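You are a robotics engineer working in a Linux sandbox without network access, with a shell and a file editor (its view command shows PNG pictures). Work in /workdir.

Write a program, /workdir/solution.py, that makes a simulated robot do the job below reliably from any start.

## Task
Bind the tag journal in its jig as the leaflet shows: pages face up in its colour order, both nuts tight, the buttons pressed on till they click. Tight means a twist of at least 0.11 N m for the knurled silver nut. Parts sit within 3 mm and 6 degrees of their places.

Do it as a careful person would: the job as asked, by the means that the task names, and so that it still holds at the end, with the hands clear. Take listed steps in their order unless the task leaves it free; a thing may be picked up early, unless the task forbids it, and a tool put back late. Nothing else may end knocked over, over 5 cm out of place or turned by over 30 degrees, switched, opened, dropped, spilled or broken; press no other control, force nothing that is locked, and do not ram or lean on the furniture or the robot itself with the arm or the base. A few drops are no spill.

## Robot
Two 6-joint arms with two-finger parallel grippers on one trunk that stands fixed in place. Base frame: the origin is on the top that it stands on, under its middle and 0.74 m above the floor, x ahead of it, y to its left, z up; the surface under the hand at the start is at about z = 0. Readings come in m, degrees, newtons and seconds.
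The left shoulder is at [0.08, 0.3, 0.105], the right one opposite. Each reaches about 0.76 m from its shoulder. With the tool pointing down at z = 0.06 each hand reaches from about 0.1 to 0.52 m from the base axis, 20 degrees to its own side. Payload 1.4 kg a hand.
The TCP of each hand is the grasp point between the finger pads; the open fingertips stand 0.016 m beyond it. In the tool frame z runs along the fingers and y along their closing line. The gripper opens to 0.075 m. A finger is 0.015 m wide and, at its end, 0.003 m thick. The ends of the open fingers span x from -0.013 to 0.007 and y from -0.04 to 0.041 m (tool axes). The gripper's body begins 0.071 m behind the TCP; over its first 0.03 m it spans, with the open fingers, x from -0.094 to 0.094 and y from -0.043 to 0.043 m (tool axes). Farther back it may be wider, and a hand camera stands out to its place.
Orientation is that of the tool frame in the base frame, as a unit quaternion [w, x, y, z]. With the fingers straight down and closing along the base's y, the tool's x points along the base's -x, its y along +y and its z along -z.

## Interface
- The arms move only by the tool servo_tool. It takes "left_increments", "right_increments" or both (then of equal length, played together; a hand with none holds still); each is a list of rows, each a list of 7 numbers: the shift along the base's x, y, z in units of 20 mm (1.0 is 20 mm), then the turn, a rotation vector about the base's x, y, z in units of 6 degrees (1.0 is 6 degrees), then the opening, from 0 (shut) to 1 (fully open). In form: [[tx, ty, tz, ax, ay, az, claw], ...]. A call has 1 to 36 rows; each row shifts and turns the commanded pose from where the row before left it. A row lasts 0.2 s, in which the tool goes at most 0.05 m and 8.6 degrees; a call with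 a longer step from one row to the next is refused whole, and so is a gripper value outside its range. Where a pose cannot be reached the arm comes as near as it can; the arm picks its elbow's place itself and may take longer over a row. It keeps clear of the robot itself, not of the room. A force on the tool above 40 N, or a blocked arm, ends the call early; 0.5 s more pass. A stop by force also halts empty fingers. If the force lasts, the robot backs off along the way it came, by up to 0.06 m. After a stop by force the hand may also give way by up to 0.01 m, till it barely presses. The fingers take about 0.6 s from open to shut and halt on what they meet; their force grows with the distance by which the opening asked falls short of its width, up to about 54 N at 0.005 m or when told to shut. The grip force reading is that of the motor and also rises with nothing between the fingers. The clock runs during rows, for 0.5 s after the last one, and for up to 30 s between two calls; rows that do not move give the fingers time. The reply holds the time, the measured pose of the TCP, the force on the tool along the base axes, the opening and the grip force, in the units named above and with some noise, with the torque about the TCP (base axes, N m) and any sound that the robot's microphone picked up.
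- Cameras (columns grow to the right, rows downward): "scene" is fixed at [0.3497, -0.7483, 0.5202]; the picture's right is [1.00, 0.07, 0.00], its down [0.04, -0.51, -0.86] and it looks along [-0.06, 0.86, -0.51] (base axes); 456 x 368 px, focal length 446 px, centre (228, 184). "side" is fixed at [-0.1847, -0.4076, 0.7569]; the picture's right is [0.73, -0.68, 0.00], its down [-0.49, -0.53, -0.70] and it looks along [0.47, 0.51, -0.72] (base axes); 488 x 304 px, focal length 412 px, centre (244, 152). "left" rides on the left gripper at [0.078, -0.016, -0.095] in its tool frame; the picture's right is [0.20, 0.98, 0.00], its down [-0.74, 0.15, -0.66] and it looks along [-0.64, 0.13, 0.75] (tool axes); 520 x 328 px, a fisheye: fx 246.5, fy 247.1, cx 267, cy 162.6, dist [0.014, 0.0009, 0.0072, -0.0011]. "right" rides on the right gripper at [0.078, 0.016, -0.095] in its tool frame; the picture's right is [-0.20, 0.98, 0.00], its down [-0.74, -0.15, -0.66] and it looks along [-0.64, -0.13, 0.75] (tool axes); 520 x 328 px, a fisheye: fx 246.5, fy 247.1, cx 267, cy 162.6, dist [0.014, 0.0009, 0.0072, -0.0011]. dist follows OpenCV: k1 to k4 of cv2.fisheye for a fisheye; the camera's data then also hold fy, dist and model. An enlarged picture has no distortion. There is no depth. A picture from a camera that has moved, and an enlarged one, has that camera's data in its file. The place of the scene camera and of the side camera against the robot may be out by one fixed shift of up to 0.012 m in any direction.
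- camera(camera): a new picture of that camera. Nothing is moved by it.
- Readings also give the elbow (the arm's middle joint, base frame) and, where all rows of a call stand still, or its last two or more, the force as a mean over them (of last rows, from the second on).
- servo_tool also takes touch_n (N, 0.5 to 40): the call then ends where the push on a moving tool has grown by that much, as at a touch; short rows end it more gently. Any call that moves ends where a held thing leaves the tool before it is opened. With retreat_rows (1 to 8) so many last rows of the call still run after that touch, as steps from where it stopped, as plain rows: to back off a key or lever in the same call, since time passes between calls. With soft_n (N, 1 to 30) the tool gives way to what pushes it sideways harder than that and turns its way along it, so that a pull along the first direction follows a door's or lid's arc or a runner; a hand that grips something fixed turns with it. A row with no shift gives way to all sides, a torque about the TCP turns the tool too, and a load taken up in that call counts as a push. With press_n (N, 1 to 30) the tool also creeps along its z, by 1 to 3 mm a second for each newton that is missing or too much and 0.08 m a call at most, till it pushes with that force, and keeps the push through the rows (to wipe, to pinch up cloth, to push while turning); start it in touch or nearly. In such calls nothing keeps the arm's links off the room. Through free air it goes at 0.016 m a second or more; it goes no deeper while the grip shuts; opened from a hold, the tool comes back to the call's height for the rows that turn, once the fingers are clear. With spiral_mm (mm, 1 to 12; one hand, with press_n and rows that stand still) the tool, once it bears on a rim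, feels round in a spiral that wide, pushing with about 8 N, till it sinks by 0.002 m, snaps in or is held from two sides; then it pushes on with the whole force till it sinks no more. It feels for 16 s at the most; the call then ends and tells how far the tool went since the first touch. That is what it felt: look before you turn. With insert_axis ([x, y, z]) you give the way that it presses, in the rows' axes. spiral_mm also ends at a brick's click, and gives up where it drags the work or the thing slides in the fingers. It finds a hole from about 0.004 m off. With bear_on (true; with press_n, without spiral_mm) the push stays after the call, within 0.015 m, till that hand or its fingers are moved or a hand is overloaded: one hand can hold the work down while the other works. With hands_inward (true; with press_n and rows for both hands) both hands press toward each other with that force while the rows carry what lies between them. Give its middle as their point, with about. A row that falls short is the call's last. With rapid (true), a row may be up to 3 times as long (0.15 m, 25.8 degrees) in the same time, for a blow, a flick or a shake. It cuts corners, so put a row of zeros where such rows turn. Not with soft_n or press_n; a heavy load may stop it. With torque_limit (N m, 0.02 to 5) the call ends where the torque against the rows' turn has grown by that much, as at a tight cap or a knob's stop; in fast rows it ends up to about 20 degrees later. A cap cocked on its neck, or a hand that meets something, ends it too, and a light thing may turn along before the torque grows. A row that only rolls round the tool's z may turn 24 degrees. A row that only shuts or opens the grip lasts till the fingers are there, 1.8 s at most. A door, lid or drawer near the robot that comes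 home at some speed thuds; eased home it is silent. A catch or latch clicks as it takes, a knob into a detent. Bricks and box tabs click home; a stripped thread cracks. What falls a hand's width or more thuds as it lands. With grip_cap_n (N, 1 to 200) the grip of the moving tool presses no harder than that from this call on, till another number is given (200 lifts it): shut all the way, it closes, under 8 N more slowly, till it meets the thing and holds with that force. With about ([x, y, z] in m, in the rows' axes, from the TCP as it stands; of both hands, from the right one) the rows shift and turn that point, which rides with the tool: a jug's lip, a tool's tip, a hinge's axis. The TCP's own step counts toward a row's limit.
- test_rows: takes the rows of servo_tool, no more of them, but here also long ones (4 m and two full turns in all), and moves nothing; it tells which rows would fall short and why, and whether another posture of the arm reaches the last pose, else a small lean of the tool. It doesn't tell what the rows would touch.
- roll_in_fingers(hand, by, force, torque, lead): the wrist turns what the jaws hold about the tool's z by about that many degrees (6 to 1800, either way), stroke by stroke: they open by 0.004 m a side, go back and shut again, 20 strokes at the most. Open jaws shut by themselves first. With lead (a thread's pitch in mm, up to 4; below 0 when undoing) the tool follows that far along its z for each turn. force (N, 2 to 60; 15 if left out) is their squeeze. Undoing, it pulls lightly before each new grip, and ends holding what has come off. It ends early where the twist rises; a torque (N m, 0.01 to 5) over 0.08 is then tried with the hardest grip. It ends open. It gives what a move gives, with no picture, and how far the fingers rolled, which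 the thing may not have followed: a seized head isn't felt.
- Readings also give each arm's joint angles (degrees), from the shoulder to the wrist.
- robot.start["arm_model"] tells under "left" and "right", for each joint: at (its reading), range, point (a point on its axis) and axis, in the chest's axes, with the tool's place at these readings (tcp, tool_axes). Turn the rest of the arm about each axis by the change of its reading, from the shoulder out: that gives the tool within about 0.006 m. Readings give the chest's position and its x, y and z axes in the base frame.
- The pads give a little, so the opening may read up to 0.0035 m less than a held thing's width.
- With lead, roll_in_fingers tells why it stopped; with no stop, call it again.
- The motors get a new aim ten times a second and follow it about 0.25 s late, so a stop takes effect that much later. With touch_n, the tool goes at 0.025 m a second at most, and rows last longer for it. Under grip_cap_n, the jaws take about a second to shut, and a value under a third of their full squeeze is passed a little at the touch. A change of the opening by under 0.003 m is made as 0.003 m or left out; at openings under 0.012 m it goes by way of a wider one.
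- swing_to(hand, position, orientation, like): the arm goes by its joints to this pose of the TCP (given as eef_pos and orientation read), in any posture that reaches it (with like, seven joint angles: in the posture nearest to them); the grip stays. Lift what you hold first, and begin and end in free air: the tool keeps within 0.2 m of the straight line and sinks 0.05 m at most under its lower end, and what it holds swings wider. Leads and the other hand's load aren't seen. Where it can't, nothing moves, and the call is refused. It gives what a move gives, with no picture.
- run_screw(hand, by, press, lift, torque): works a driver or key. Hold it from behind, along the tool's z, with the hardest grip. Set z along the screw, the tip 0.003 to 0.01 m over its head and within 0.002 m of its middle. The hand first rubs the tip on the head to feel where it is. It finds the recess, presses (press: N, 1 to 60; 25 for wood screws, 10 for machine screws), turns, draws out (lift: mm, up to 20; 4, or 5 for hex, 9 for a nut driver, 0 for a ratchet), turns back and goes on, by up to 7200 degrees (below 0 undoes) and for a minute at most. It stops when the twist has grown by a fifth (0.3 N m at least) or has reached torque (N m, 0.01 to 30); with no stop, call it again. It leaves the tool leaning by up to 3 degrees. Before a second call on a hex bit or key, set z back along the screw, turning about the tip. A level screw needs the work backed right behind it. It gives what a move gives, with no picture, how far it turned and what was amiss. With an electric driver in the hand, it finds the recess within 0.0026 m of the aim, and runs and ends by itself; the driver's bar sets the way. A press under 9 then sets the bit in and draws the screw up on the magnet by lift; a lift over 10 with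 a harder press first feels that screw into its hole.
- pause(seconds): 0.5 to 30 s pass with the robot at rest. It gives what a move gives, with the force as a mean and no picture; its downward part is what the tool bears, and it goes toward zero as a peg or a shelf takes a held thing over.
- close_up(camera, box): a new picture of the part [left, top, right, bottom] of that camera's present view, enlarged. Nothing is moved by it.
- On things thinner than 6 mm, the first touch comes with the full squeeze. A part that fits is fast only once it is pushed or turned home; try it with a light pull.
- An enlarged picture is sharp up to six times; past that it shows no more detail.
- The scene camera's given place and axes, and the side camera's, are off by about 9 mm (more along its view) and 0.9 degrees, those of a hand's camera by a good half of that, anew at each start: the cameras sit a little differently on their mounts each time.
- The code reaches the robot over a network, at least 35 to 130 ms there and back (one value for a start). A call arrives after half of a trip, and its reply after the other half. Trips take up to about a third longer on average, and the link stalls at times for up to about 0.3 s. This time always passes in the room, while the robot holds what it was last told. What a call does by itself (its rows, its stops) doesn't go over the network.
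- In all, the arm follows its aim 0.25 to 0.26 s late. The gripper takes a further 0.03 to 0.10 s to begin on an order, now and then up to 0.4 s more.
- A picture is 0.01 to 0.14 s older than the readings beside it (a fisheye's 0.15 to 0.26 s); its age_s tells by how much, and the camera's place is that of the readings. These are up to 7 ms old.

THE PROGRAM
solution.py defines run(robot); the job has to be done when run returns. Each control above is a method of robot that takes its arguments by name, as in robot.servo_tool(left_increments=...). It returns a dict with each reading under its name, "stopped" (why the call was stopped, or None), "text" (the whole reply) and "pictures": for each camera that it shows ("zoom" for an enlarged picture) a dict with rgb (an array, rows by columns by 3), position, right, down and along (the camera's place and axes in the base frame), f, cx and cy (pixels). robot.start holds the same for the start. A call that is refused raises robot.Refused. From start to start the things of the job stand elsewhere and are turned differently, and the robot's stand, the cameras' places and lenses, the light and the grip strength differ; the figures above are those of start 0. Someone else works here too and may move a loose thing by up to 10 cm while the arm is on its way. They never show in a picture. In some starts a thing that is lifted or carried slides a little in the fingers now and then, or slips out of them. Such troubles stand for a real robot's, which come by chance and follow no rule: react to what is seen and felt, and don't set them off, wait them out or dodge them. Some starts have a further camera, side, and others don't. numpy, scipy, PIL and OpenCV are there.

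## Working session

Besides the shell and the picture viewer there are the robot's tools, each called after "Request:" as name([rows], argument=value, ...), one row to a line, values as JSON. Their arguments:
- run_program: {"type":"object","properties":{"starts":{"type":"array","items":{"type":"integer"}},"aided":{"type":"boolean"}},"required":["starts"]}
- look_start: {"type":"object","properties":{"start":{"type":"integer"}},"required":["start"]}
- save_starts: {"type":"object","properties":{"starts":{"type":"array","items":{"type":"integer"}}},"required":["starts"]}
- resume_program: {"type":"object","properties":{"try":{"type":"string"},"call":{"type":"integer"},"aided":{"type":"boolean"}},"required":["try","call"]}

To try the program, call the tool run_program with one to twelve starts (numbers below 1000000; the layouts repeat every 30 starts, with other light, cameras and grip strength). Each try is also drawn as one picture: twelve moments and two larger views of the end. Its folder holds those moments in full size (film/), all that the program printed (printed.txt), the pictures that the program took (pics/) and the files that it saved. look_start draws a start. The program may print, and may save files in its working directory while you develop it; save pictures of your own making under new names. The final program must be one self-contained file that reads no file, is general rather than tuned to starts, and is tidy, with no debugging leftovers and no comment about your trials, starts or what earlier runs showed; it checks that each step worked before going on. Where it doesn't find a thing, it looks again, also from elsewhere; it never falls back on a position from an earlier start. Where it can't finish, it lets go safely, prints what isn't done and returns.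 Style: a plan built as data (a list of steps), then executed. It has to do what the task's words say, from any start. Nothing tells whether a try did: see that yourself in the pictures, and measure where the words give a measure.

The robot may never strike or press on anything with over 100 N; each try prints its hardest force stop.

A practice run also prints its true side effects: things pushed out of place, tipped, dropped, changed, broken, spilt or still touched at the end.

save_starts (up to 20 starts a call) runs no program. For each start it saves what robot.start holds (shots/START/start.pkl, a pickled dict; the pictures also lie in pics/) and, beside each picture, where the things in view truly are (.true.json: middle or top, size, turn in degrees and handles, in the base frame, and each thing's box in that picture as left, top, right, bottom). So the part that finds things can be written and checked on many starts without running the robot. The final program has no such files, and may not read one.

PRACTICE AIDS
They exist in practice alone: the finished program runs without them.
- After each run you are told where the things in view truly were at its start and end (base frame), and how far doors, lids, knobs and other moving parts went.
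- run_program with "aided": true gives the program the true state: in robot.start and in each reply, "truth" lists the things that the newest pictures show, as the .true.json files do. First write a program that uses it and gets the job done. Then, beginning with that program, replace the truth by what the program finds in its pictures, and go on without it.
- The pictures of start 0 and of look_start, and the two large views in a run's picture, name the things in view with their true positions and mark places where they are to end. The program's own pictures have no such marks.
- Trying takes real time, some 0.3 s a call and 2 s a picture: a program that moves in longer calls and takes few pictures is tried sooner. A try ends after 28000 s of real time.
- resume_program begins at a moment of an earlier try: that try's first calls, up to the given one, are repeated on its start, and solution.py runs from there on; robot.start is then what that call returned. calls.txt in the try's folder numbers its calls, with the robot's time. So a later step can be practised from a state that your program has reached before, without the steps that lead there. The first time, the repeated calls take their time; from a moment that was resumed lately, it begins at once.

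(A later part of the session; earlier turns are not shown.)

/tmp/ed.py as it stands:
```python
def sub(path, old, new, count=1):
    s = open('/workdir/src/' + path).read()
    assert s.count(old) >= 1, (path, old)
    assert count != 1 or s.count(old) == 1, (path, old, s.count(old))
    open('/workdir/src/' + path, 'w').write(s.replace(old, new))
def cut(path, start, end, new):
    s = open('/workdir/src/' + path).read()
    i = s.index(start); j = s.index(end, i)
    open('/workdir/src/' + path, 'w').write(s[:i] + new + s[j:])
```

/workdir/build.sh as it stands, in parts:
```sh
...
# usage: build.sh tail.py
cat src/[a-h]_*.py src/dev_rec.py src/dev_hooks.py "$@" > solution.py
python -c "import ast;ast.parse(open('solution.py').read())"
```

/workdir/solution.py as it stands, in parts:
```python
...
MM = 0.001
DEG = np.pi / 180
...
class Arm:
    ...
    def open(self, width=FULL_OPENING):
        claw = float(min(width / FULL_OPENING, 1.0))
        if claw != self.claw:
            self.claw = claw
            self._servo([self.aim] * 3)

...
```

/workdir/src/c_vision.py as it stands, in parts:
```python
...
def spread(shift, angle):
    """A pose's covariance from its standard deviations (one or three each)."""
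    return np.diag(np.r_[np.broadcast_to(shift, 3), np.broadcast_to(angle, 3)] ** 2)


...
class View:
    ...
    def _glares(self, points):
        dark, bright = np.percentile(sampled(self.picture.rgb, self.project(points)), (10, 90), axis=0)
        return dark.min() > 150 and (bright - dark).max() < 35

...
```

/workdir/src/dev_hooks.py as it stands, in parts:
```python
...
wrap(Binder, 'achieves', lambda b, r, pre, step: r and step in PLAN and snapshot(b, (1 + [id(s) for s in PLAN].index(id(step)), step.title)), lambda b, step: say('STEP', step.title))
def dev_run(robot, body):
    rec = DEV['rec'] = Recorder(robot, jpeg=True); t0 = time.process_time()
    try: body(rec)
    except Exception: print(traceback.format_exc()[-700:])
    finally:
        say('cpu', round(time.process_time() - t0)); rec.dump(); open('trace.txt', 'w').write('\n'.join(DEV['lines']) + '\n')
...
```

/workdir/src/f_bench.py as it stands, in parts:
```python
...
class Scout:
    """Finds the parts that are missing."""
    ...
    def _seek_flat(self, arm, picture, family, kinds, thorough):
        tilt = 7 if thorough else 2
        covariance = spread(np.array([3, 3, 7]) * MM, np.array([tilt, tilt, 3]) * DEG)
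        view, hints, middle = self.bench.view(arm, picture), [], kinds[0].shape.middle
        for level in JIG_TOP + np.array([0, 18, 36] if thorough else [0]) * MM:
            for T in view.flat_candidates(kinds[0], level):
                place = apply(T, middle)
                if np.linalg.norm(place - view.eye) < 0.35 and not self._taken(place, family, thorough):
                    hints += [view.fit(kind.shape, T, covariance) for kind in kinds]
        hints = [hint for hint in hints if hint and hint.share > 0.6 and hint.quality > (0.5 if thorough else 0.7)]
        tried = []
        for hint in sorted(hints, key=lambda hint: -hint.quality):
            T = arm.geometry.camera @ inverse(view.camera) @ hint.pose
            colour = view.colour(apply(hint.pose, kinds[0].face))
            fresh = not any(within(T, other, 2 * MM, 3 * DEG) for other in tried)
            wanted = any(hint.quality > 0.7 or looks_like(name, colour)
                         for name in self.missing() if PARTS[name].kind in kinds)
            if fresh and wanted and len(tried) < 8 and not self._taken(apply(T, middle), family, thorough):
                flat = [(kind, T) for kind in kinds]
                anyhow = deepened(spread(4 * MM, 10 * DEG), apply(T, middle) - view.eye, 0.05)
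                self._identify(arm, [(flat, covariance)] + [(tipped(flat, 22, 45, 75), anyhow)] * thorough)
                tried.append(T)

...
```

View /workdir/pics/m.png

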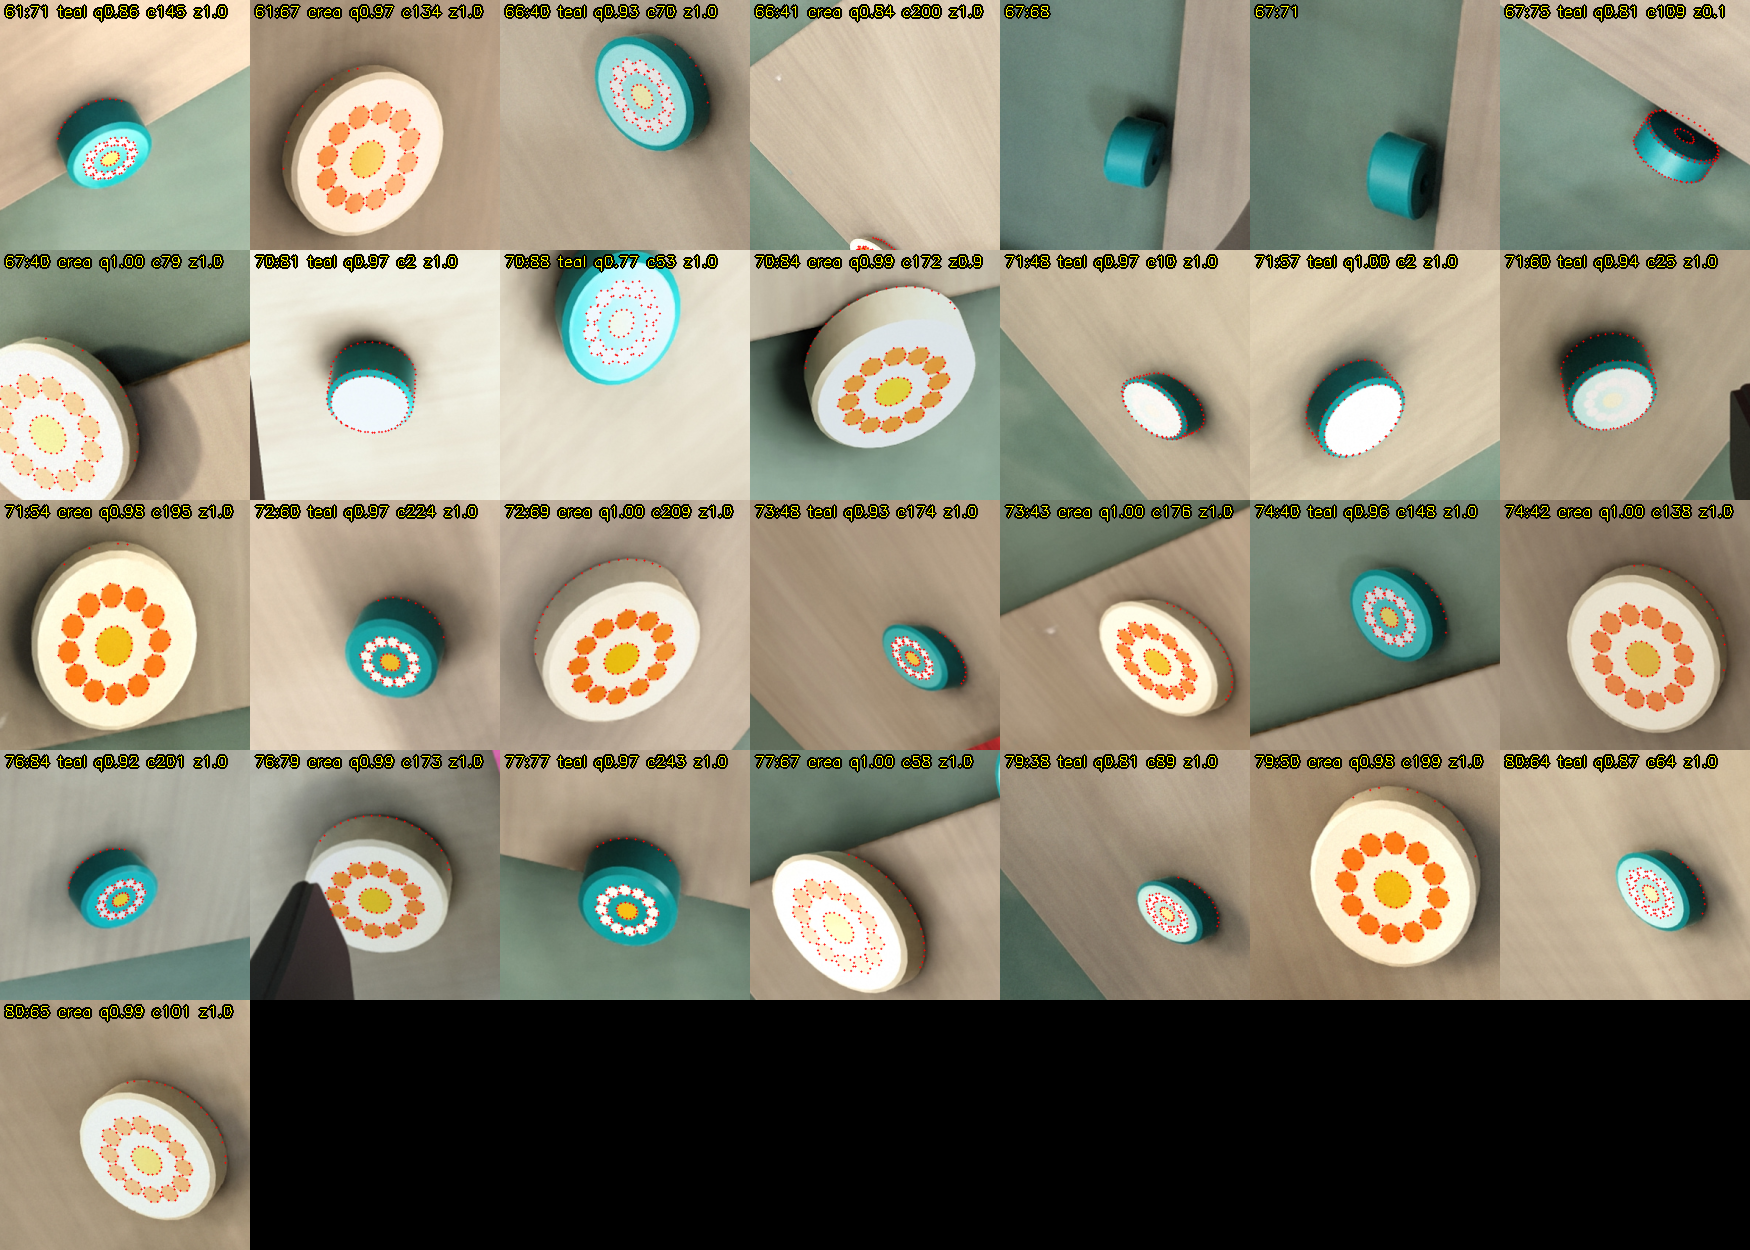

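```bash
cd /workdir && python3 - <<'E'
from ed import *
sub('c_vision.py','(bright - dark).max() < 35','(bright - dark).max() < 48')
sub('f_bench.py','''        tilt = 7 if thorough else 2
        covariance = spread(np.array([3, 3, 7]) * MM, np.array([tilt, tilt, 3]) * DEG)
''','''        covariance = spread(np.array([3, 3, 7]) * MM, np.array([7, 7, 3] if thorough else [2, 2, 3]) * DEG)
''')
sub('dev_hooks.py',"def dev_run(robot, body):","""_find = Scout.find
def _find2(self, name):
    try: return _find(self, name)
    except Trouble as e: raise RuntimeError(f'DEV ABORT {e}')
Scout.find = _find2
def dev_run(robot, body):""")
E
python3 off31.py 0 1 2 3 4 5 7 9 16 17 21 28; ./tr.py 027:49 -g 'PRINT|brass bar (True|False)' -w 160 | tail -8; ./build.sh && python3 -c "import ast;ast.parse(open('solution.py').read())"; cp -r src old/src_029
```

```text
56 60
[487] obs r brass bar True q98 sh0.89 chi0 [0.0 -0.2 -0.1 0.3 0.0 -0.2] at [1.7 -0.1 15.2] T[4,3,1] y-90 t0
[488] PRINT thread the brass bar on the posts: the brass bar slipped out of the fingers
[614] PRINT thread the brass bar on the posts: no brass bar is to be seen
[750] PRINT thread the brass bar on the posts: no brass bar is to be seen
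[767] obs r brass bar True q81 sh0.92 chi2 [0.8 0.7 -1.3 0.9 -2.1 -0.7] at [294.9 -63.1 31.9] T[7,7,-6] y-89 t39
[767] PRINT thread the brass bar on the posts: no arm can bring the brass bar from where it lies
[893] PRINT thread the brass bar on the posts: no brass bar is to be seen
[895] PRINT Not done: thread the brass bar on the posts; set on the first nut; run the first nut down; set on the second nut; tighten the second nut; tighten th
```

Request:
run_program(starts=[91,95,96,97,98,100,101,102,103,105,106,107], aided=true)

```text
start 91: the program ran to its end; ended at 1751 s after 906 calls; force stops 0; side effects: none; picture: runs/029_start91/film.png
truly, at the start (base frame, m): black tag page middle [0.243, 0.095, 0.02], turned -90.0 degrees; brown spacer strip middle [0.233, -0.02, 0.019], turned -90.0 degrees; pink tag page middle [0.338, -0.395, 0.02], turned -90.0 degrees; brown spacer strip middle [0.233, -0.076, 0.019], turned -90.0 degrees; cream tag page middle [0.433, -0.055, 0.02], turned -90.0 degrees; brown spacer strip middle [0.233, -0.132, 0.019], turned -90.0 degrees; teal tag page middle [0.338, 0.095, 0.02], turned -90.0 degrees; brown spacer strip middle [0.233, -0.188, 0.019], turned -90.0 degrees; yellow tag page middle [0.338, -0.055, 0.02], turned -90.0 degrees; brown spacer strip middle [0.233, -0.244, 0.019], turned -90.0 degrees; purple tag page middle [0.433, 0.095, 0.02], turned -90.0 degrees; brown spacer strip middle [0.233, -0.3, 0.019], turned -90.0 degrees; red front cover middle [0.433, -0.395, 0.022], turned -90.0 degrees; brass binding bar middle [0.233, -0.38, 0.019], turned -90.0 degrees; knurled silver nut middle [0.254, -0.571, 0.015], turned -171.0 degrees; knurled silver nut middle [0.177, -0.56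, 0.007], turned -93.0 degrees
truly, at the end (base frame, m): black tag page middle [0.348, -0.22, 0.016], turned -91.0 degrees; brown spacer strip middle [0.348, -0.167, 0.017], turned -91.0 degrees; pink tag page middle [0.348, -0.22, 0.021], turned -91.0 degrees; brown spacer strip middle [0.349, -0.167, 0.022], turned -90.0 degrees; cream tag page middle [0.348, -0.22, 0.027], turned -91.0 degrees; brown spacer strip middle [0.349, -0.166, 0.027], turned -90.0 degrees; teal tag page middle [0.347, -0.22, 0.032], turned -91.0 degrees; brown spacer strip middle [0.349, -0.167, 0.033], turned -90.0 degrees; yellow tag page middle [0.348, -0.22, 0.037], turned -91.0 degrees; brown spacer strip middle [0.348, -0.167, 0.038], turned -90.0 degrees; purple tag page middle [0.348, -0.22, 0.043], turned -90.0 degrees; brown spacer strip middle [0.349, -0.167, 0.043], turned -90.0 degrees; red front cover middle [0.347, -0.219, 0.05], turned -91.0 degrees; brass binding bar middle [0.348, -0.166, 0.05], turned 90.0 degrees; knurled silver nut middle [0.366, -0.166, 0.057], turned -36.0 degrees; knurled silver nut middle [0.33, -0.166, 0.057], turned -119.0 degrees
thread the teal page on the posts: the teal page slipped out of the fingers
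The journal is bound.

start 95: the program ran to its end; ended at 1678 s after 986 calls; force stops 0; side effects: none; picture: runs/029_start95/film.png
truly, at the start (base frame, m): black tag page middle [0.243, 0.295, 0.02], turned -90.0 degrees; brown spacer strip middle [0.233, 0.18, 0.019], turned -90.0 degrees; pink tag page middle [0.338, -0.195, 0.02], turned -90.0 degrees; brown spacer strip middle [0.233, 0.124, 0.019], turned -90.0 degrees; cream tag page middle [0.433, 0.145, 0.02], turned -90.0 degrees; brown spacer strip middle [0.233, 0.068, 0.019], turned -90.0 degrees; teal tag page middle [0.338, 0.295, 0.02], turned -90.0 degrees; brown spacer strip middle [0.233, 0.012, 0.019], turned -90.0 degrees; yellow tag page middle [0.338, 0.145, 0.02], turned -90.0 degrees; brown spacer strip middle [0.233, -0.044, 0.019], turned -90.0 degrees; purple tag page middle [0.433, 0.295, 0.02], turned -90.0 degrees; brown spacer strip middle [0.233, -0.1, 0.019], turned -90.0 degrees; red front cover middle [0.433, -0.195, 0.022], turned -90.0 degrees; brass binding bar middle [0.233, -0.18, 0.019], turned -90.0 degrees; knurled silver nut middle [0.194, -0.262, 0.015], turned -115.0 degrees; knurled silver nut middle [0.267, -0.135, 0.015], turned 16.0 degrees
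truly, at the end (base frame, m): black tag page middle [0.349, -0.021, 0.016], turned -90.0 degrees; brown spacer strip middle [0.349, 0.033, 0.017], turned -90.0 degrees; pink tag page middle [0.349, -0.02, 0.021], turned -90.0 degrees; brown spacer strip middle [0.349, 0.033, 0.022], turned -90.0 degrees; cream tag page middle [0.349, -0.021, 0.027], turned -90.0 degrees; brown spacer strip middle [0.349, 0.033, 0.027], turned -90.0 degrees; teal tag page middle [0.35, -0.02, 0.032], turned -89.0 degrees; brown spacer strip middle [0.349, 0.033, 0.033], turned -90.0 degrees; yellow tag page middle [0.349, -0.021, 0.037], turned -90.0 degrees; brown spacer strip middle [0.349, 0.032, 0.038], turned -90.0 degrees; purple tag page middle [0.349, -0.021, 0.043], turned -90.0 degrees; brown spacer strip middle [0.349, 0.033, 0.043], turned -90.0 degrees; red front cover middle [0.348, -0.02, 0.05], turned -90.0 degrees; brass binding bar middle [0.348, 0.034, 0.05], turned -92.0 degrees; knurled silver nut middle [0.367, 0.033, 0.058], turned -17.0 degrees; knurled silver nut middle [0.331, 0.033, 0.057], turned -151.0 degrees
The journal is bound.

start 96: the program ran to its end; ended at 1575 s after 861 calls; force stops 0; side effects: none; picture: runs/029_start96/film.png
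truly, at the start (base frame, m): black tag page middle [0.243, 0.295, 0.02], turned -90.0 degrees; brown spacer strip middle [0.233, 0.18, 0.019], turned -90.0 degrees; pink tag page middle [0.338, -0.195, 0.02], turned -90.0 degrees; brown spacer strip middle [0.233, 0.124, 0.019], turned -90.0 degrees; cream tag page middle [0.433, 0.145, 0.02], turned -90.0 degrees; brown spacer strip middle [0.233, 0.068, 0.019], turned -90.0 degrees; teal tag page middle [0.338, 0.295, 0.02], turned -90.0 degrees; brown spacer strip middle [0.233, 0.012, 0.019], turned -90.0 degrees; yellow tag page middle [0.338, 0.145, 0.02], turned -90.0 degrees; brown spacer strip middle [0.233, -0.044, 0.019], turned -90.0 degrees; purple tag page middle [0.433, 0.295, 0.02], turned -90.0 degrees; brown spacer strip middle [0.233, -0.1, 0.019], turned -90.0 degrees; red front cover middle [0.433, -0.195, 0.022], turned -90.0 degrees; brass binding bar middle [0.233, -0.18, 0.019], turned -90.0 degrees; knurled silver nut middle [0.156, 0.065, 0.006], turned 22.0 degrees; knurled silver nut middle [0.286, -0.251, 0.015], turned -96.0 degrees
truly, at the end (base frame, m): black tag page middle [0.348, -0.019, 0.016], turned -90.0 degrees; brown spacer strip middle [0.348, 0.035, 0.017], turned -90.0 degrees; pink tag page middle [0.348, -0.02, 0.021], turned -90.0 degrees; brown spacer strip middle [0.349, 0.034, 0.022], turned -90.0 degrees; cream tag page middle [0.348, -0.02, 0.027], turned -90.0 degrees; brown spacer strip middle [0.349, 0.034, 0.027], turned -90.0 degrees; teal tag page middle [0.348, -0.02, 0.032], turned -91.0 degrees; brown spacer strip middle [0.349, 0.033, 0.033], turned -90.0 degrees; yellow tag page middle [0.35, -0.02, 0.037], turned -89.0 degrees; brown spacer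 strip middle [0.349, 0.033, 0.038], turned -90.0 degrees; purple tag page middle [0.35, -0.02, 0.043], turned -89.0 degrees; brown spacer strip middle [0.348, 0.034, 0.043], turned -91.0 degrees; red front cover middle [0.347, -0.019, 0.05], turned -91.0 degrees; brass binding bar middle [0.348, 0.035, 0.05], turned -91.0 degrees; knurled silver nut middle [0.331, 0.034, 0.057], turned 178.0 degrees; knurled silver nut middle [0.367, 0.034, 0.058], turned 177.0 degrees
tighten the second nut: the fingers did not close on the nut
The journal is bound.

start 97: the program ran to its end; ended at 1524 s after 864 calls; force stops 0; side effects: none; picture: runs/029_start97/film.png
truly, at the start (base frame, m): black tag page middle [0.243, 0.395, 0.02], turned -90.0 degrees; brown spacer strip middle [0.233, 0.28, 0.019], turned -90.0 degrees; pink tag page middle [0.338, -0.095, 0.02], turned -90.0 degrees; brown spacer strip middle [0.233, 0.224, 0.019], turned -90.0 degrees; cream tag page middle [0.433, 0.245, 0.02], turned -90.0 degrees; brown spacer strip middle [0.233, 0.168, 0.019], turned -90.0 degrees; teal tag page middle [0.338, 0.395, 0.02], turned -90.0 degrees; brown spacer strip middle [0.233, 0.112, 0.019], turned -90.0 degrees; yellow tag page middle [0.338, 0.245, 0.02], turned -90.0 degrees; brown spacer strip middle [0.233, 0.056, 0.019], turned -90.0 degrees; purple tag page middle [0.433, 0.395, 0.02], turned -90.0 degrees; brown spacer strip middle [0.233, 0.0, 0.019], turned -90.0 degrees; red front cover middle [0.433, -0.095, 0.022], turned -90.0 degrees; brass binding bar middle [0.233, -0.08, 0.019], turned -90.0 degrees; knurled silver nut middle [0.12, 0.095, 0.006], turned -107.0 degrees; knurled silver nut middle [0.173,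 -0.16, 0.006], turned 83.0 degrees
truly, at the end (base frame, m): black tag page middle [0.349, 0.08, 0.016], turned -90.0 degrees; brown spacer strip middle [0.349, 0.133, 0.017], turned -90.0 degrees; pink tag page middle [0.349, 0.08, 0.021], turned -90.0 degrees; brown spacer strip middle [0.349, 0.133, 0.022], turned -90.0 degrees; cream tag page middle [0.349, 0.08, 0.027], turned -90.0 degrees; brown spacer strip middle [0.348, 0.133, 0.027], turned -90.0 degrees; teal tag page middle [0.349, 0.079, 0.032], turned -90.0 degrees; brown spacer strip middle [0.349, 0.132, 0.033], turned -90.0 degrees; yellow tag page middle [0.348, 0.079, 0.037], turned -90.0 degrees; brown spacer strip middle [0.349, 0.132, 0.038], turned -90.0 degrees; purple tag page middle [0.348, 0.079, 0.043], turned -90.0 degrees; brown spacer strip middle [0.349, 0.133, 0.043], turned -90.0 degrees; red front cover middle [0.348, 0.08, 0.05], turned -90.0 degrees; brass binding bar middle [0.348, 0.134, 0.05], turned -90.0 degrees; knurled silver nut middle [0.331, 0.133, 0.058], turned -57.0 degrees; knurled silver nut middle [0.367, 0.133, 0.058], turned 113.0 degrees
The journal is bound.

start 98: the program ran to its end; ended at 1621 s after 846 calls; force stops 0; side effects: none; picture: runs/029_start98/film.png
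truly, at the start (base frame, m): black tag page middle [0.243, 0.295, 0.02], turned -90.0 degrees; brown spacer strip middle [0.233, 0.18, 0.019], turned -90.0 degrees; pink tag page middle [0.338, -0.195, 0.02], turned -90.0 degrees; brown spacer strip middle [0.233, 0.124, 0.019], turned -90.0 degrees; cream tag page middle [0.433, 0.145, 0.02], turned -90.0 degrees; brown spacer strip middle [0.233, 0.068, 0.019], turned -90.0 degrees; teal tag page middle [0.338, 0.295, 0.02], turned -90.0 degrees; brown spacer strip middle [0.233, 0.012, 0.019], turned -90.0 degrees; yellow tag page middle [0.338, 0.145, 0.02], turned -90.0 degrees; brown spacer strip middle [0.233, -0.044, 0.019], turned -90.0 degrees; purple tag page middle [0.433, 0.295, 0.02], turned -90.0 degrees; brown spacer strip middle [0.233, -0.1, 0.019], turned -90.0 degrees; red front cover middle [0.433, -0.195, 0.022], turned -90.0 degrees; brass binding bar middle [0.233, -0.18, 0.019], turned -90.0 degrees; knurled silver nut middle [0.286, -0.125, 0.015], turned -175.0 degrees; knurled silver nut middle [0.218, -0.368, 0.015], turned 150.0 degrees
truly, at the end (base frame, m): black tag page middle [0.349, -0.021, 0.016], turned -90.0 degrees; brown spacer strip middle [0.349, 0.033, 0.017], turned -90.0 degrees; pink tag page middle [0.349, -0.021, 0.021], turned -91.0 degrees; brown spacer strip middle [0.349, 0.033, 0.022], turned -90.0 degrees; cream tag page middle [0.35, -0.021, 0.027], turned -89.0 degrees; brown spacer strip middle [0.349, 0.033, 0.027], turned -89.0 degrees; teal tag page middle [0.35, -0.021, 0.032], turned -89.0 degrees; brown spacer strip middle [0.349, 0.033, 0.033], turned -90.0 degrees; yellow tag page middle [0.349, -0.021, 0.037], turned -90.0 degrees; brown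 spacer strip middle [0.349, 0.032, 0.038], turned -90.0 degrees; purple tag page middle [0.349, -0.021, 0.043], turned -90.0 degrees; brown spacer strip middle [0.348, 0.032, 0.043], turned -91.0 degrees; red front cover middle [0.348, -0.02, 0.05], turned -91.0 degrees; brass binding bar middle [0.348, 0.034, 0.05], turned -91.0 degrees; knurled silver nut middle [0.331, 0.033, 0.058], turned 105.0 degrees; large cream button middle [0.347, -0.059, 0.055], turned 74.0 degrees
The journal is bound.

start 100: the program ran to its end; ended at 1577 s after 852 calls; force stops 0; side effects: none; picture: runs/029_start100/film.png
truly, at the start (base frame, m): black tag page middle [0.243, 0.195, 0.02], turned -90.0 degrees; brown spacer strip middle [0.233, 0.08, 0.019], turned -90.0 degrees; pink tag page middle [0.338, -0.295, 0.02], turned -90.0 degrees; brown spacer strip middle [0.233, 0.024, 0.019], turned -90.0 degrees; cream tag page middle [0.433, 0.045, 0.02], turned -90.0 degrees; brown spacer strip middle [0.233, -0.032, 0.019], turned -90.0 degrees; teal tag page middle [0.338, 0.195, 0.02], turned -90.0 degrees; brown spacer strip middle [0.233, -0.088, 0.019], turned -90.0 degrees; yellow tag page middle [0.338, 0.045, 0.02], turned -90.0 degrees; brown spacer strip middle [0.233, -0.144, 0.019], turned -90.0 degrees; purple tag page middle [0.433, 0.195, 0.02], turned -90.0 degrees; brown spacer strip middle [0.233, -0.2, 0.019], turned -90.0 degrees; red front cover middle [0.433, -0.295, 0.022], turned -90.0 degrees; brass binding bar middle [0.233, -0.28, 0.019], turned -90.0 degrees; knurled silver nut middle [0.272, -0.406, 0.015], turned -125.0 degrees; knurled silver nut middle [0.256, -0.456, 0.015], turned -164.0 degrees
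truly, at the end (base frame, m): black tag page middle [0.347, -0.12, 0.016], turned -89.0 degrees; brown spacer strip middle [0.347, -0.067, 0.017], turned -90.0 degrees; pink tag page middle [0.348, -0.121, 0.021], turned -89.0 degrees; brown spacer strip middle [0.347, -0.067, 0.022], turned -89.0 degrees; cream tag page middle [0.347, -0.12, 0.027], turned -89.0 degrees; brown spacer strip middle [0.347, -0.067, 0.027], turned -89.0 degrees; teal tag page middle [0.348, -0.121, 0.032], turned -89.0 degrees; brown spacer strip middle [0.347, -0.067, 0.033], turned -89.0 degrees; yellow tag page middle [0.347, -0.121, 0.037], turned -89.0 degrees; brown spacer strip middle [0.347, -0.067, 0.038], turned -89.0 degrees; purple tag page middle [0.348, -0.121, 0.043], turned -89.0 degrees; brown spacer strip middle [0.347, -0.068, 0.043], turned -89.0 degrees; red front cover middle [0.347, -0.12, 0.05], turned -90.0 degrees; brass binding bar middle [0.347, -0.066, 0.05], turned -89.0 degrees; large cream button middle [0.348, -0.159, 0.055], turned 46.0 degrees; small teal button middle [0.347, -0.122, 0.054], turned -135.0 degrees
thread the black page on the posts: the black page is not seen in its place
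The journal is bound.

start 101: the program ran to its end; ended at 1532 s after 788 calls; force stops 0; side effects: none; picture: runs/029_start101/film.png
truly, at the start (base frame, m): black tag page middle [0.243, 0.195, 0.02], turned -90.0 degrees; brown spacer strip middle [0.233, 0.08, 0.019], turned -90.0 degrees; pink tag page middle [0.338, -0.295, 0.02], turned -90.0 degrees; brown spacer strip middle [0.233, 0.024, 0.019], turned -90.0 degrees; cream tag page middle [0.433, 0.045, 0.02], turned -90.0 degrees; brown spacer strip middle [0.233, -0.032, 0.019], turned -90.0 degrees; teal tag page middle [0.338, 0.195, 0.02], turned -90.0 degrees; brown spacer strip middle [0.233, -0.088, 0.019], turned -90.0 degrees; yellow tag page middle [0.338, 0.045, 0.02], turned -90.0 degrees; brown spacer strip middle [0.233, -0.144, 0.019], turned -90.0 degrees; purple tag page middle [0.433, 0.195, 0.02], turned -90.0 degrees; brown spacer strip middle [0.233, -0.2, 0.019], turned -90.0 degrees; red front cover middle [0.433, -0.295, 0.022], turned -90.0 degrees; brass binding bar middle [0.233, -0.28, 0.019], turned -90.0 degrees; knurled silver nut middle [0.168, -0.044, 0.006], turned -25.0 degrees; knurled silver nut middle [0.251, -0.49, 0.015], turned 34.0 degrees
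truly, at the end (base frame, m): black tag page middle [0.348, -0.12, 0.016], turned -91.0 degrees; brown spacer strip middle [0.349, -0.067, 0.017], turned -91.0 degrees; pink tag page middle [0.348, -0.121, 0.021], turned -91.0 degrees; brown spacer strip middle [0.348, -0.067, 0.022], turned -89.0 degrees; cream tag page middle [0.346, -0.12, 0.027], turned -92.0 degrees; brown spacer strip middle [0.348, -0.067, 0.027], turned -92.0 degrees; teal tag page middle [0.346, -0.12, 0.032], turned -92.0 degrees; brown spacer strip middle [0.348, -0.067, 0.033], turned -91.0 degrees; yellow tag page middle [0.347, -0.121, 0.037], turned -91.0 degrees; brown spacer strip middle [0.349, -0.067, 0.038], turned -91.0 degrees; purple tag page middle [0.347, -0.121, 0.043], turned -91.0 degrees; brown spacer strip middle [0.348, -0.067, 0.043], turned -90.0 degrees; red front cover middle [0.348, -0.12, 0.05], turned -90.0 degrees; brass binding bar middle [0.348, -0.066, 0.05], turned -91.0 degrees; knurled silver nut middle [0.33, -0.066, 0.057], turned 105.0 degrees; large cream button middle [0.347, -0.158, 0.055], turned 179.0 degrees
The journal is bound.

start 102: the program ran to its end; ended at 2125 s after 1375 calls; force stops 0; side effects: none; picture: runs/029_start102/film.png
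truly, at the start (base frame, m): black tag page middle [0.243, 0.245, 0.02], turned -90.0 degrees; brown spacer strip middle [0.233, 0.13, 0.019], turned -90.0 degrees; pink tag page middle [0.338, -0.245, 0.02], turned -90.0 degrees; brown spacer strip middle [0.233, 0.074, 0.019], turned -90.0 degrees; cream tag page middle [0.433, 0.095, 0.02], turned -90.0 degrees; brown spacer strip middle [0.233, 0.018, 0.019], turned -90.0 degrees; teal tag page middle [0.338, 0.245, 0.02], turned -90.0 degrees; brown spacer strip middle [0.233, -0.038, 0.019], turned -90.0 degrees; yellow tag page middle [0.338, 0.095, 0.02], turned -90.0 degrees; brown spacer strip middle [0.233, -0.094, 0.019], turned -90.0 degrees; purple tag page middle [0.433, 0.245, 0.02], turned -90.0 degrees; brown spacer strip middle [0.233, -0.15, 0.019], turned -90.0 degrees; red front cover middle [0.433, -0.245, 0.022], turned -90.0 degrees; brass binding bar middle [0.233, -0.23, 0.019], turned -90.0 degrees; knurled silver nut middle [0.146, -0.164, 0.006], turned 141.0 degrees; knurled silver nut middle [0.257, -0.19, 0.015], turned -71.0 degrees
truly, at the end (base frame, m): black tag page middle [0.348, -0.07, 0.016], turned -91.0 degrees; brown spacer strip middle [0.349, -0.017, 0.017], turned -91.0 degrees; pink tag page middle [0.352, -0.082, 0.021], turned -91.0 degrees; brown spacer strip middle [0.349, -0.017, 0.022], turned -91.0 degrees; cream tag page middle [0.348, -0.07, 0.027], turned -91.0 degrees; brown spacer strip middle [0.349, -0.017, 0.027], turned -91.0 degrees; teal tag page middle [0.348, -0.07, 0.032], turned -91.0 degrees; brown spacer strip middle [0.349, -0.017, 0.033], turned -91.0 degrees; yellow tag page middle [0.348, -0.07, 0.037], turned -91.0 degrees; brown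 spacer strip middle [0.349, -0.017, 0.038], turned -90.0 degrees; purple tag page middle [0.348, -0.07, 0.043], turned -91.0 degrees; brown spacer strip middle [0.348, -0.017, 0.043], turned -90.0 degrees; red front cover middle [0.348, -0.069, 0.05], turned -91.0 degrees; brass binding bar middle [0.348, -0.016, 0.05], turned -91.0 degrees; knurled silver nut middle [0.331, -0.016, 0.057], turned 19.0 degrees; large cream button middle [0.347, -0.108, 0.055], turned 14.0 degrees
thread the pink page on the posts: the pink page slipped out of the fingers
tighten the first nut: the fingers did not close on the nut
The journal is bound.

start 103: the program ran to its end; ended at 1561 s after 837 calls; force stops 0; side effects: none; picture: runs/029_start103/film.png
truly, at the start (base frame, m): black tag page middle [0.243, 0.345, 0.02], turned -90.0 degrees; brown spacer strip middle [0.233, 0.23, 0.019], turned -90.0 degrees; pink tag page middle [0.338, -0.145, 0.02], turned -90.0 degrees; brown spacer strip middle [0.233, 0.174, 0.019], turned -90.0 degrees; cream tag page middle [0.433, 0.195, 0.02], turned -90.0 degrees; brown spacer strip middle [0.233, 0.118, 0.019], turned -90.0 degrees; teal tag page middle [0.338, 0.345, 0.02], turned -90.0 degrees; brown spacer strip middle [0.233, 0.062, 0.019], turned -90.0 degrees; yellow tag page middle [0.338, 0.195, 0.02], turned -90.0 degrees; brown spacer strip middle [0.233, 0.006, 0.019], turned -90.0 degrees; purple tag page middle [0.433, 0.345, 0.02], turned -90.0 degrees; brown spacer strip middle [0.233, -0.05, 0.019], turned -90.0 degrees; red front cover middle [0.433, -0.145, 0.022], turned -90.0 degrees; brass binding bar middle [0.233, -0.13, 0.019], turned -90.0 degrees; knurled silver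 nut middle [0.164, 0.104, 0.006], turned -171.0 degrees; knurled silver nut middle [0.295, -0.315, 0.015], turned 102.0 degrees
truly, at the end (base frame, m): black tag page middle [0.348, 0.03, 0.016], turned -90.0 degrees; brown spacer strip middle [0.348, 0.083, 0.017], turned -90.0 degrees; pink tag page middle [0.346, 0.03, 0.021], turned -91.0 degrees; brown spacer strip middle [0.348, 0.083, 0.022], turned -89.0 degrees; cream tag page middle [0.349, 0.03, 0.027], turned -89.0 degrees; brown spacer strip middle [0.348, 0.083, 0.027], turned -89.0 degrees; teal tag page middle [0.349, 0.029, 0.032], turned -89.0 degrees; brown spacer strip middle [0.348, 0.083, 0.033], turned -90.0 degrees; yellow tag page middle [0.348, 0.029, 0.037], turned -90.0 degrees; brown spacer strip middle [0.347, 0.082, 0.038], turned -90.0 degrees; purple tag page middle [0.348, 0.029, 0.043], turned -90.0 degrees; brown spacer strip middle [0.347, 0.083, 0.043], turned -90.0 degrees; red front cover middle [0.348, 0.03, 0.05], turned -90.0 degrees; brass binding bar middle [0.347, 0.084, 0.05], turned -90.0 degrees; knurled silver nut middle [0.33, 0.083, 0.057], turned 34.0 degrees; knurled silver nut middle [0.366, 0.083, 0.057], turned -121.0 degrees
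The journal is bound.

start 105: the program ran to its end; ended at 2423 s after 1079 calls; force stops 0; side effects: none; picture: runs/029_start105/film.png
truly, at the start (base frame, m): black tag page middle [0.243, 0.295, 0.02], turned -90.0 degrees; brown spacer strip middle [0.233, 0.18, 0.019], turned -90.0 degrees; pink tag page middle [0.338, -0.195, 0.02], turned -90.0 degrees; brown spacer strip middle [0.233, 0.124, 0.019], turned -90.0 degrees; cream tag page middle [0.433, 0.145, 0.02], turned -90.0 degrees; brown spacer strip middle [0.233, 0.068, 0.019], turned -90.0 degrees; teal tag page middle [0.338, 0.295, 0.02], turned -90.0 degrees; brown spacer strip middle [0.233, 0.012, 0.019], turned -90.0 degrees; yellow tag page middle [0.338, 0.145, 0.02], turned -90.0 degrees; brown spacer strip middle [0.233, -0.044, 0.019], turned -90.0 degrees; purple tag page middle [0.433, 0.295, 0.02], turned -90.0 degrees; brown spacer strip middle [0.233, -0.1, 0.019], turned -90.0 degrees; red front cover middle [0.433, -0.195, 0.022], turned -90.0 degrees; brass binding bar middle [0.233, -0.18, 0.019], turned -90.0 degrees; knurled silver nut middle [0.292, -0.334, 0.015], turned 45.0 degrees; knurled silver nut middle [0.203, -0.139, 0.015], turned -107.0 degrees
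truly, at the end (base frame, m): black tag page middle [0.349, -0.02, 0.016], turned -90.0 degrees; brown spacer strip middle [0.349, 0.034, 0.017], turned -90.0 degrees; pink tag page middle [0.348, -0.02, 0.021], turned -90.0 degrees; brown spacer strip middle [0.348, 0.034, 0.022], turned -90.0 degrees; cream tag page middle [0.349, -0.02, 0.027], turned -90.0 degrees; brown spacer strip middle [0.349, 0.034, 0.027], turned -90.0 degrees; teal tag page middle [0.349, -0.02, 0.032], turned -90.0 degrees; brown spacer strip middle [0.349, 0.033, 0.033], turned -90.0 degrees; yellow tag page middle [0.348, -0.02, 0.037], turned -90.0 degrees; brown spacer strip middle [0.348, 0.033, 0.038], turned -90.0 degrees; purple tag page middle [0.348, -0.02, 0.043], turned -90.0 degrees; brown spacer strip middle [0.348, 0.034, 0.043], turned -90.0 degrees; red front cover middle [0.348, -0.019, 0.05], turned -90.0 degrees; brass binding bar middle [0.348, 0.035, 0.05], turned -91.0 degrees; knurled silver nut middle [0.366, 0.034, 0.058], turned -158.0 degrees; knurled silver nut middle [0.33, 0.034, 0.058], turned -136.0 degrees
set on the first nut: no arm can bring the nut from where it lies
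", line 1906, in run
    undone = list(itertools.dropwhile(binder.achieves, PLAN))
  File "solution.py", line 1956, in g
    try: r = f(self, *a, **k)
             ~^^^^^^^^^^^^^^^
  File "solution.py", line 1883, in achieves
    step.action(self, *step.arguments)
    ~~~~~~~~~~~^^^^^^^^^^^^^^^^^^^^^^^
  File "solution.py", line 1845, in press_on
    arm = self._fetch(name, self.stud.pose, 20 * MM)
  File "solution.py", line 1658, in _fetch
    thing = self.scout.find(name)
  File "solution.py", line 2002, in _find2
    except Trouble as e: raise RuntimeError(f'DEV ABORT {e}')
                         ^^^^^^^^^^^^^^^^^^^^^^^^^^^^^^^^^^^^
RuntimeError: DEV ABORT no cream button is to be seen

start 106: the program ran to its end; ended at 1648 s after 878 calls; force stops 0; side effects: none; picture: runs/029_start106/film.png
truly, at the start (base frame, m): black tag page middle [0.243, 0.095, 0.02], turned -90.0 degrees; brown spacer strip middle [0.233, -0.02, 0.019], turned -90.0 degrees; pink tag page middle [0.338, -0.395, 0.02], turned -90.0 degrees; brown spacer strip middle [0.233, -0.076, 0.019], turned -90.0 degrees; cream tag page middle [0.433, -0.055, 0.02], turned -90.0 degrees; brown spacer strip middle [0.233, -0.132, 0.019], turned -90.0 degrees; teal tag page middle [0.338, 0.095, 0.02], turned -90.0 degrees; brown spacer strip middle [0.233, -0.188, 0.019], turned -90.0 degrees; yellow tag page middle [0.338, -0.055, 0.02], turned -90.0 degrees; brown spacer strip middle [0.233, -0.244, 0.019], turned -90.0 degrees; purple tag page middle [0.433, 0.095, 0.02], turned -90.0 degrees; brown spacer strip middle [0.233, -0.3, 0.019], turned -90.0 degrees; red front cover middle [0.433, -0.395, 0.022], turned -90.0 degrees; brass binding bar middle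 [0.233, -0.38, 0.019], turned -90.0 degrees; knurled silver nut middle [0.173, -0.586, 0.006], turned 9.0 degrees; knurled silver nut middle [0.174, -0.358, 0.009], turned -20.0 degrees
truly, at the end (base frame, m): black tag page middle [0.348, -0.22, 0.016], turned -90.0 degrees; brown spacer strip middle [0.348, -0.166, 0.017], turned -90.0 degrees; pink tag page middle [0.348, -0.22, 0.021], turned -89.0 degrees; brown spacer strip middle [0.347, -0.166, 0.022], turned -89.0 degrees; cream tag page middle [0.348, -0.22, 0.027], turned -89.0 degrees; brown spacer strip middle [0.348, -0.167, 0.027], turned -90.0 degrees; teal tag page middle [0.348, -0.22, 0.032], turned -90.0 degrees; brown spacer strip middle [0.348, -0.167, 0.033], turned -90.0 degrees; yellow tag page middle [0.347, -0.22, 0.037], turned -90.0 degrees; brown spacer strip middle [0.348, -0.167, 0.038], turned -89.0 degrees; purple tag page middle [0.349, -0.22, 0.043], turned -89.0 degrees; brown spacer strip middle [0.348, -0.167, 0.043], turned 90.0 degrees; red front cover middle [0.348, -0.219, 0.05], turned -90.0 degrees; brass binding bar middle [0.347, -0.166, 0.05], turned 90.0 degrees; knurled silver nut middle [0.366, -0.166, 0.058], turned -109.0 degrees; knurled silver nut middle [0.33, -0.167, 0.058], turned 130.0 degrees
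thread the teal page on the posts: the teal page slipped out of the fingers
The journal is bound.

start 107: the program ran to its end; ended at 1635 s after 882 calls; force stops 0; side effects: none; picture: runs/029_start107/film.png
truly, at the start (base frame, m): black tag page middle [0.193, 0.245, 0.02], turned -90.0 degrees; brown spacer strip middle [0.183, 0.13, 0.019], turned -90.0 degrees; pink tag page middle [0.288, -0.245, 0.02], turned -90.0 degrees; brown spacer strip middle [0.183, 0.074, 0.019], turned -90.0 degrees; cream tag page middle [0.383, 0.095, 0.02], turned -90.0 degrees; brown spacer strip middle [0.183, 0.018, 0.019], turned -90.0 degrees; teal tag page middle [0.288, 0.245, 0.02], turned -90.0 degrees; brown spacer strip middle [0.183, -0.038, 0.019], turned -90.0 degrees; yellow tag page middle [0.288, 0.095, 0.02], turned -90.0 degrees; brown spacer strip middle [0.183, -0.094, 0.019], turned -90.0 degrees; purple tag page middle [0.383, 0.245, 0.02], turned -90.0 degrees; brown spacer strip middle [0.183, -0.15, 0.019], turned -90.0 degrees; red front cover middle [0.383, -0.245, 0.022], turned -90.0 degrees; brass binding bar middle [0.183, -0.23, 0.019], turned -90.0 degrees; knurled silver nut middle [0.188, -0.404, 0.015], turned -139.0 degrees; knurled silver nut middle [0.016, -0.096, 0.006], turned 35.0 degrees
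truly, at the end (base frame, m): black tag page middle [0.298, -0.069, 0.016], turned -90.0 degrees; brown spacer strip middle [0.298, -0.016, 0.017], turned -90.0 degrees; pink tag page middle [0.297, -0.07, 0.021], turned -90.0 degrees; brown spacer strip middle [0.298, -0.017, 0.022], turned -90.0 degrees; cream tag page middle [0.298, -0.069, 0.027], turned -90.0 degrees; brown spacer strip middle [0.298, -0.016, 0.027], turned -90.0 degrees; teal tag page middle [0.298, -0.069, 0.032], turned -90.0 degrees; brown spacer strip middle [0.298, -0.017, 0.033], turned -90.0 degrees; yellow tag page middle [0.299, -0.07, 0.037], turned -90.0 degrees; brown spacer strip middle [0.298, -0.016, 0.038], turned -90.0 degrees; purple tag page middle [0.298, -0.07, 0.043], turned -91.0 degrees; brown spacer strip middle [0.299, -0.017, 0.043], turned -89.0 degrees; red front cover middle [0.297, -0.069, 0.05], turned -90.0 degrees; brass binding bar middle [0.297, -0.015, 0.05], turned -90.0 degrees; knurled silver nut middle [0.28, -0.016, 0.057], turned -124.0 degrees; large cream button middle [0.297, -0.108, 0.055], turned -61.0 degrees
thread the red cover on the posts: the red cover slipped out of the fingers
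The journal is bound.
```

```bash
cd /workdir; ./tr.py 029:102 -g 'STEP|PRINT|SINKS|SEATED|WAY|identify [a-z]' -w 150 | sed -n 18,60p; ./tr.py 029:105 -g 'PRINT|WAY (nut|.*button)|identify (nut|.*button)|TEST' -w 170
```

```text
[54] identify teal button [368.7 -342.4 7.0] [0.95, 0.94, 0.94] 
[55] identify cream button [478.7 -394.4 7.0] [1.0, 0.99, 0.93] 
[68] identify brass bar [236.2 -227.7 13.7] [1.0, 1.0] T[-6,-3,0] y-90 t0
[68] STEP thread the black page on the posts
[69] WAY black page [245.0 246.8 19.4] [0.0 -0.1 57.0] left cost 34 z [0.0 -4.9 -56.8] x [-0.0 1.0] op 74 
[93] SINKS black page True from [0.2 1.1 3.3] to [-0.0 -0.4 -7.3]
[104] SEATED black page [-0.5 1.1 0.7 -0.4 0.1 -0.0]
[104] STEP thread the spacer on the posts
[104] WAY spacer [235.2 132.3 18.6] [0.0 0.0 57.0] left cost 28 z [0.1 -5.0 -56.8] x [-0.0 1.0] op 74 
[127] SINKS spacer True from [0.4 0.0 4.3] to [-0.4 0.5 -4.8]
[132] SEATED spacer [-0.0 1.0 -0.4 -0.5 0.0 0.1]
[132] STEP thread the pink page on the posts
[133] WAY pink page [344.0 -240.1 19.1] [-0.7 0.8 57.0] right cost 24 z [0.7 4.2 -56.8] x [0.0 -1.0] op 74 
[144] PRINT thread the pink page on the posts: the pink page slipped out of the fingers
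[156] identify pink page [343.2 -186.5 16.8] [0.93, 0.93] T[-6,-4,0] y-89 t0
[156] WAY pink page [344.1 -239.8 19.6] [-0.1 0.0 57.0] right cost 44 z [0.1 -0.0 -57.0] x [0.0 -1.0] op 74 
[181] SINKS pink page True from [-0.1 -0.4 2.9] to [-0.7 0.0 -6.2]
[210] SEATED pink page [1.9 -0.0 0.3 -0.0 0.5 -0.4]
[210] STEP thread the spacer on the posts
[211] WAY spacer [235.6 76.4 18.6] [0.0 0.0 57.0] left cost 27 z [0.0 -5.0 -56.8] x [-0.0 1.0] op 74 
[234] SINKS spacer True from [0.6 -0.1 2.4] to [-0.6 0.4 -4.0]
[241] SEATED spacer [0.2 0.7 -0.5 -0.4 0.1 -0.1]
[241] STEP thread the cream page on the posts
[241] WAY cream page [436.6 99.3 18.0] [-1.1 -0.4 57.0] left cost 35 z [1.2 -4.6 -56.8] x [-0.0 1.0] op 74 
[264] SINKS cream page True from [0.4 0.2 3.6] to [0.2 0.3 -4.6]
[269] SEATED cream page [0.4 0.6 0.5 -0.3 0.1 -0.4]
[269] STEP thread the spacer on the posts
[270] WAY spacer [236.0 20.9 18.6] [-0.0 0.0 57.0] right cost 25 z [-0.1 4.9 -56.8] x [0.0 -1.0] op 74 
[294] SINKS spacer True from [-0.6 -0.9 2.2] to [0.0 -0.4 -4.2]
[299] SEATED spacer [-0.2 0.6 0.2 -0.1 -0.1 0.0]
[299] STEP thread the teal page on the posts
[300] WAY teal page [338.0 248.5 19.3] [-0.0 -0.1 57.0] left cost 32 z [0.1 -4.9 -56.8] x [-0.0 1.0] op 74 
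[324] SINKS teal page True from [0.7 0.7 1.5] to [-0.5 0.5 -5.0]
[329] SEATED teal page [0.6 0.5 -0.0 -0.3 0.2 0.1]
[329] STEP thread the spacer on the posts
[330] WAY spacer [236.7 -35.2 18.5] [-0.0 0.0 57.0] right cost 24 z [-0.1 4.9 -56.8] x [0.0 -1.0] op 74 
[353] SINKS spacer True from [-0.6 -1.2 3.8] to [0.0 0.2 -5.4]
[360] SEATED spacer [-0.6 0.4 0.2 -0.0 -0.1 -0.1]
[360] STEP thread the yellow page on the posts
[361] WAY yellow page [339.8 98.9 19.4] [-0.0 -0.1 57.0] left cost 33 z [0.1 -4.9 -56.8] x [-0.0 1.0] op 74 
[385] SINKS yellow page True from [-0.8 -0.0 2.1] to [0.7 0.8 -4.7]
[406] SEATED yellow page [-0.0 0.4 -0.1 -0.5 0.1 -0.1]
[406] STEP thread the spacer on the posts
[18] identify nut [259.0 13.4 6.5] [0.73, 0.68, 0.5] T[-54,-128,23] y-107 t0
[37] identify teal button [364.4 -308.7 6.5] [0.97, 0.97, 0.96] 
[41] identify nut [200.8 -137.5 6.5] [0.89, 0.88, 0.27] T[1,0,3] y-107 t0
[548] PRINT set on the first nut: no arm can bring the nut from where it lies
[655] identify nut [292.0 -335.2 6.5] [0.97, 0.97, 0.36] T[-1,-3,2] y45 t0
[656] WAY nut [201.1 -137.4 12.2] [-0.9 1.1 57.0] left cost 13 z [0.9 -1.1 -57.0] x [-0.9 -0.4] op 34 
[736] WAY nut [293.2 -331.5 13.5] [0.4 -0.3 57.0] right cost 26 z [-3.2 -3.9 -56.8] x [-0.5 -0.8] op 34 
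[903] WAY teal button [366.3 -307.3 13.5] [-0.4 0.0 57.0] right cost 10 z [0.4 -0.0 -57.0] x [0.1 1.0] op 36 
[1079] PRINT ", line 1906, in run
```

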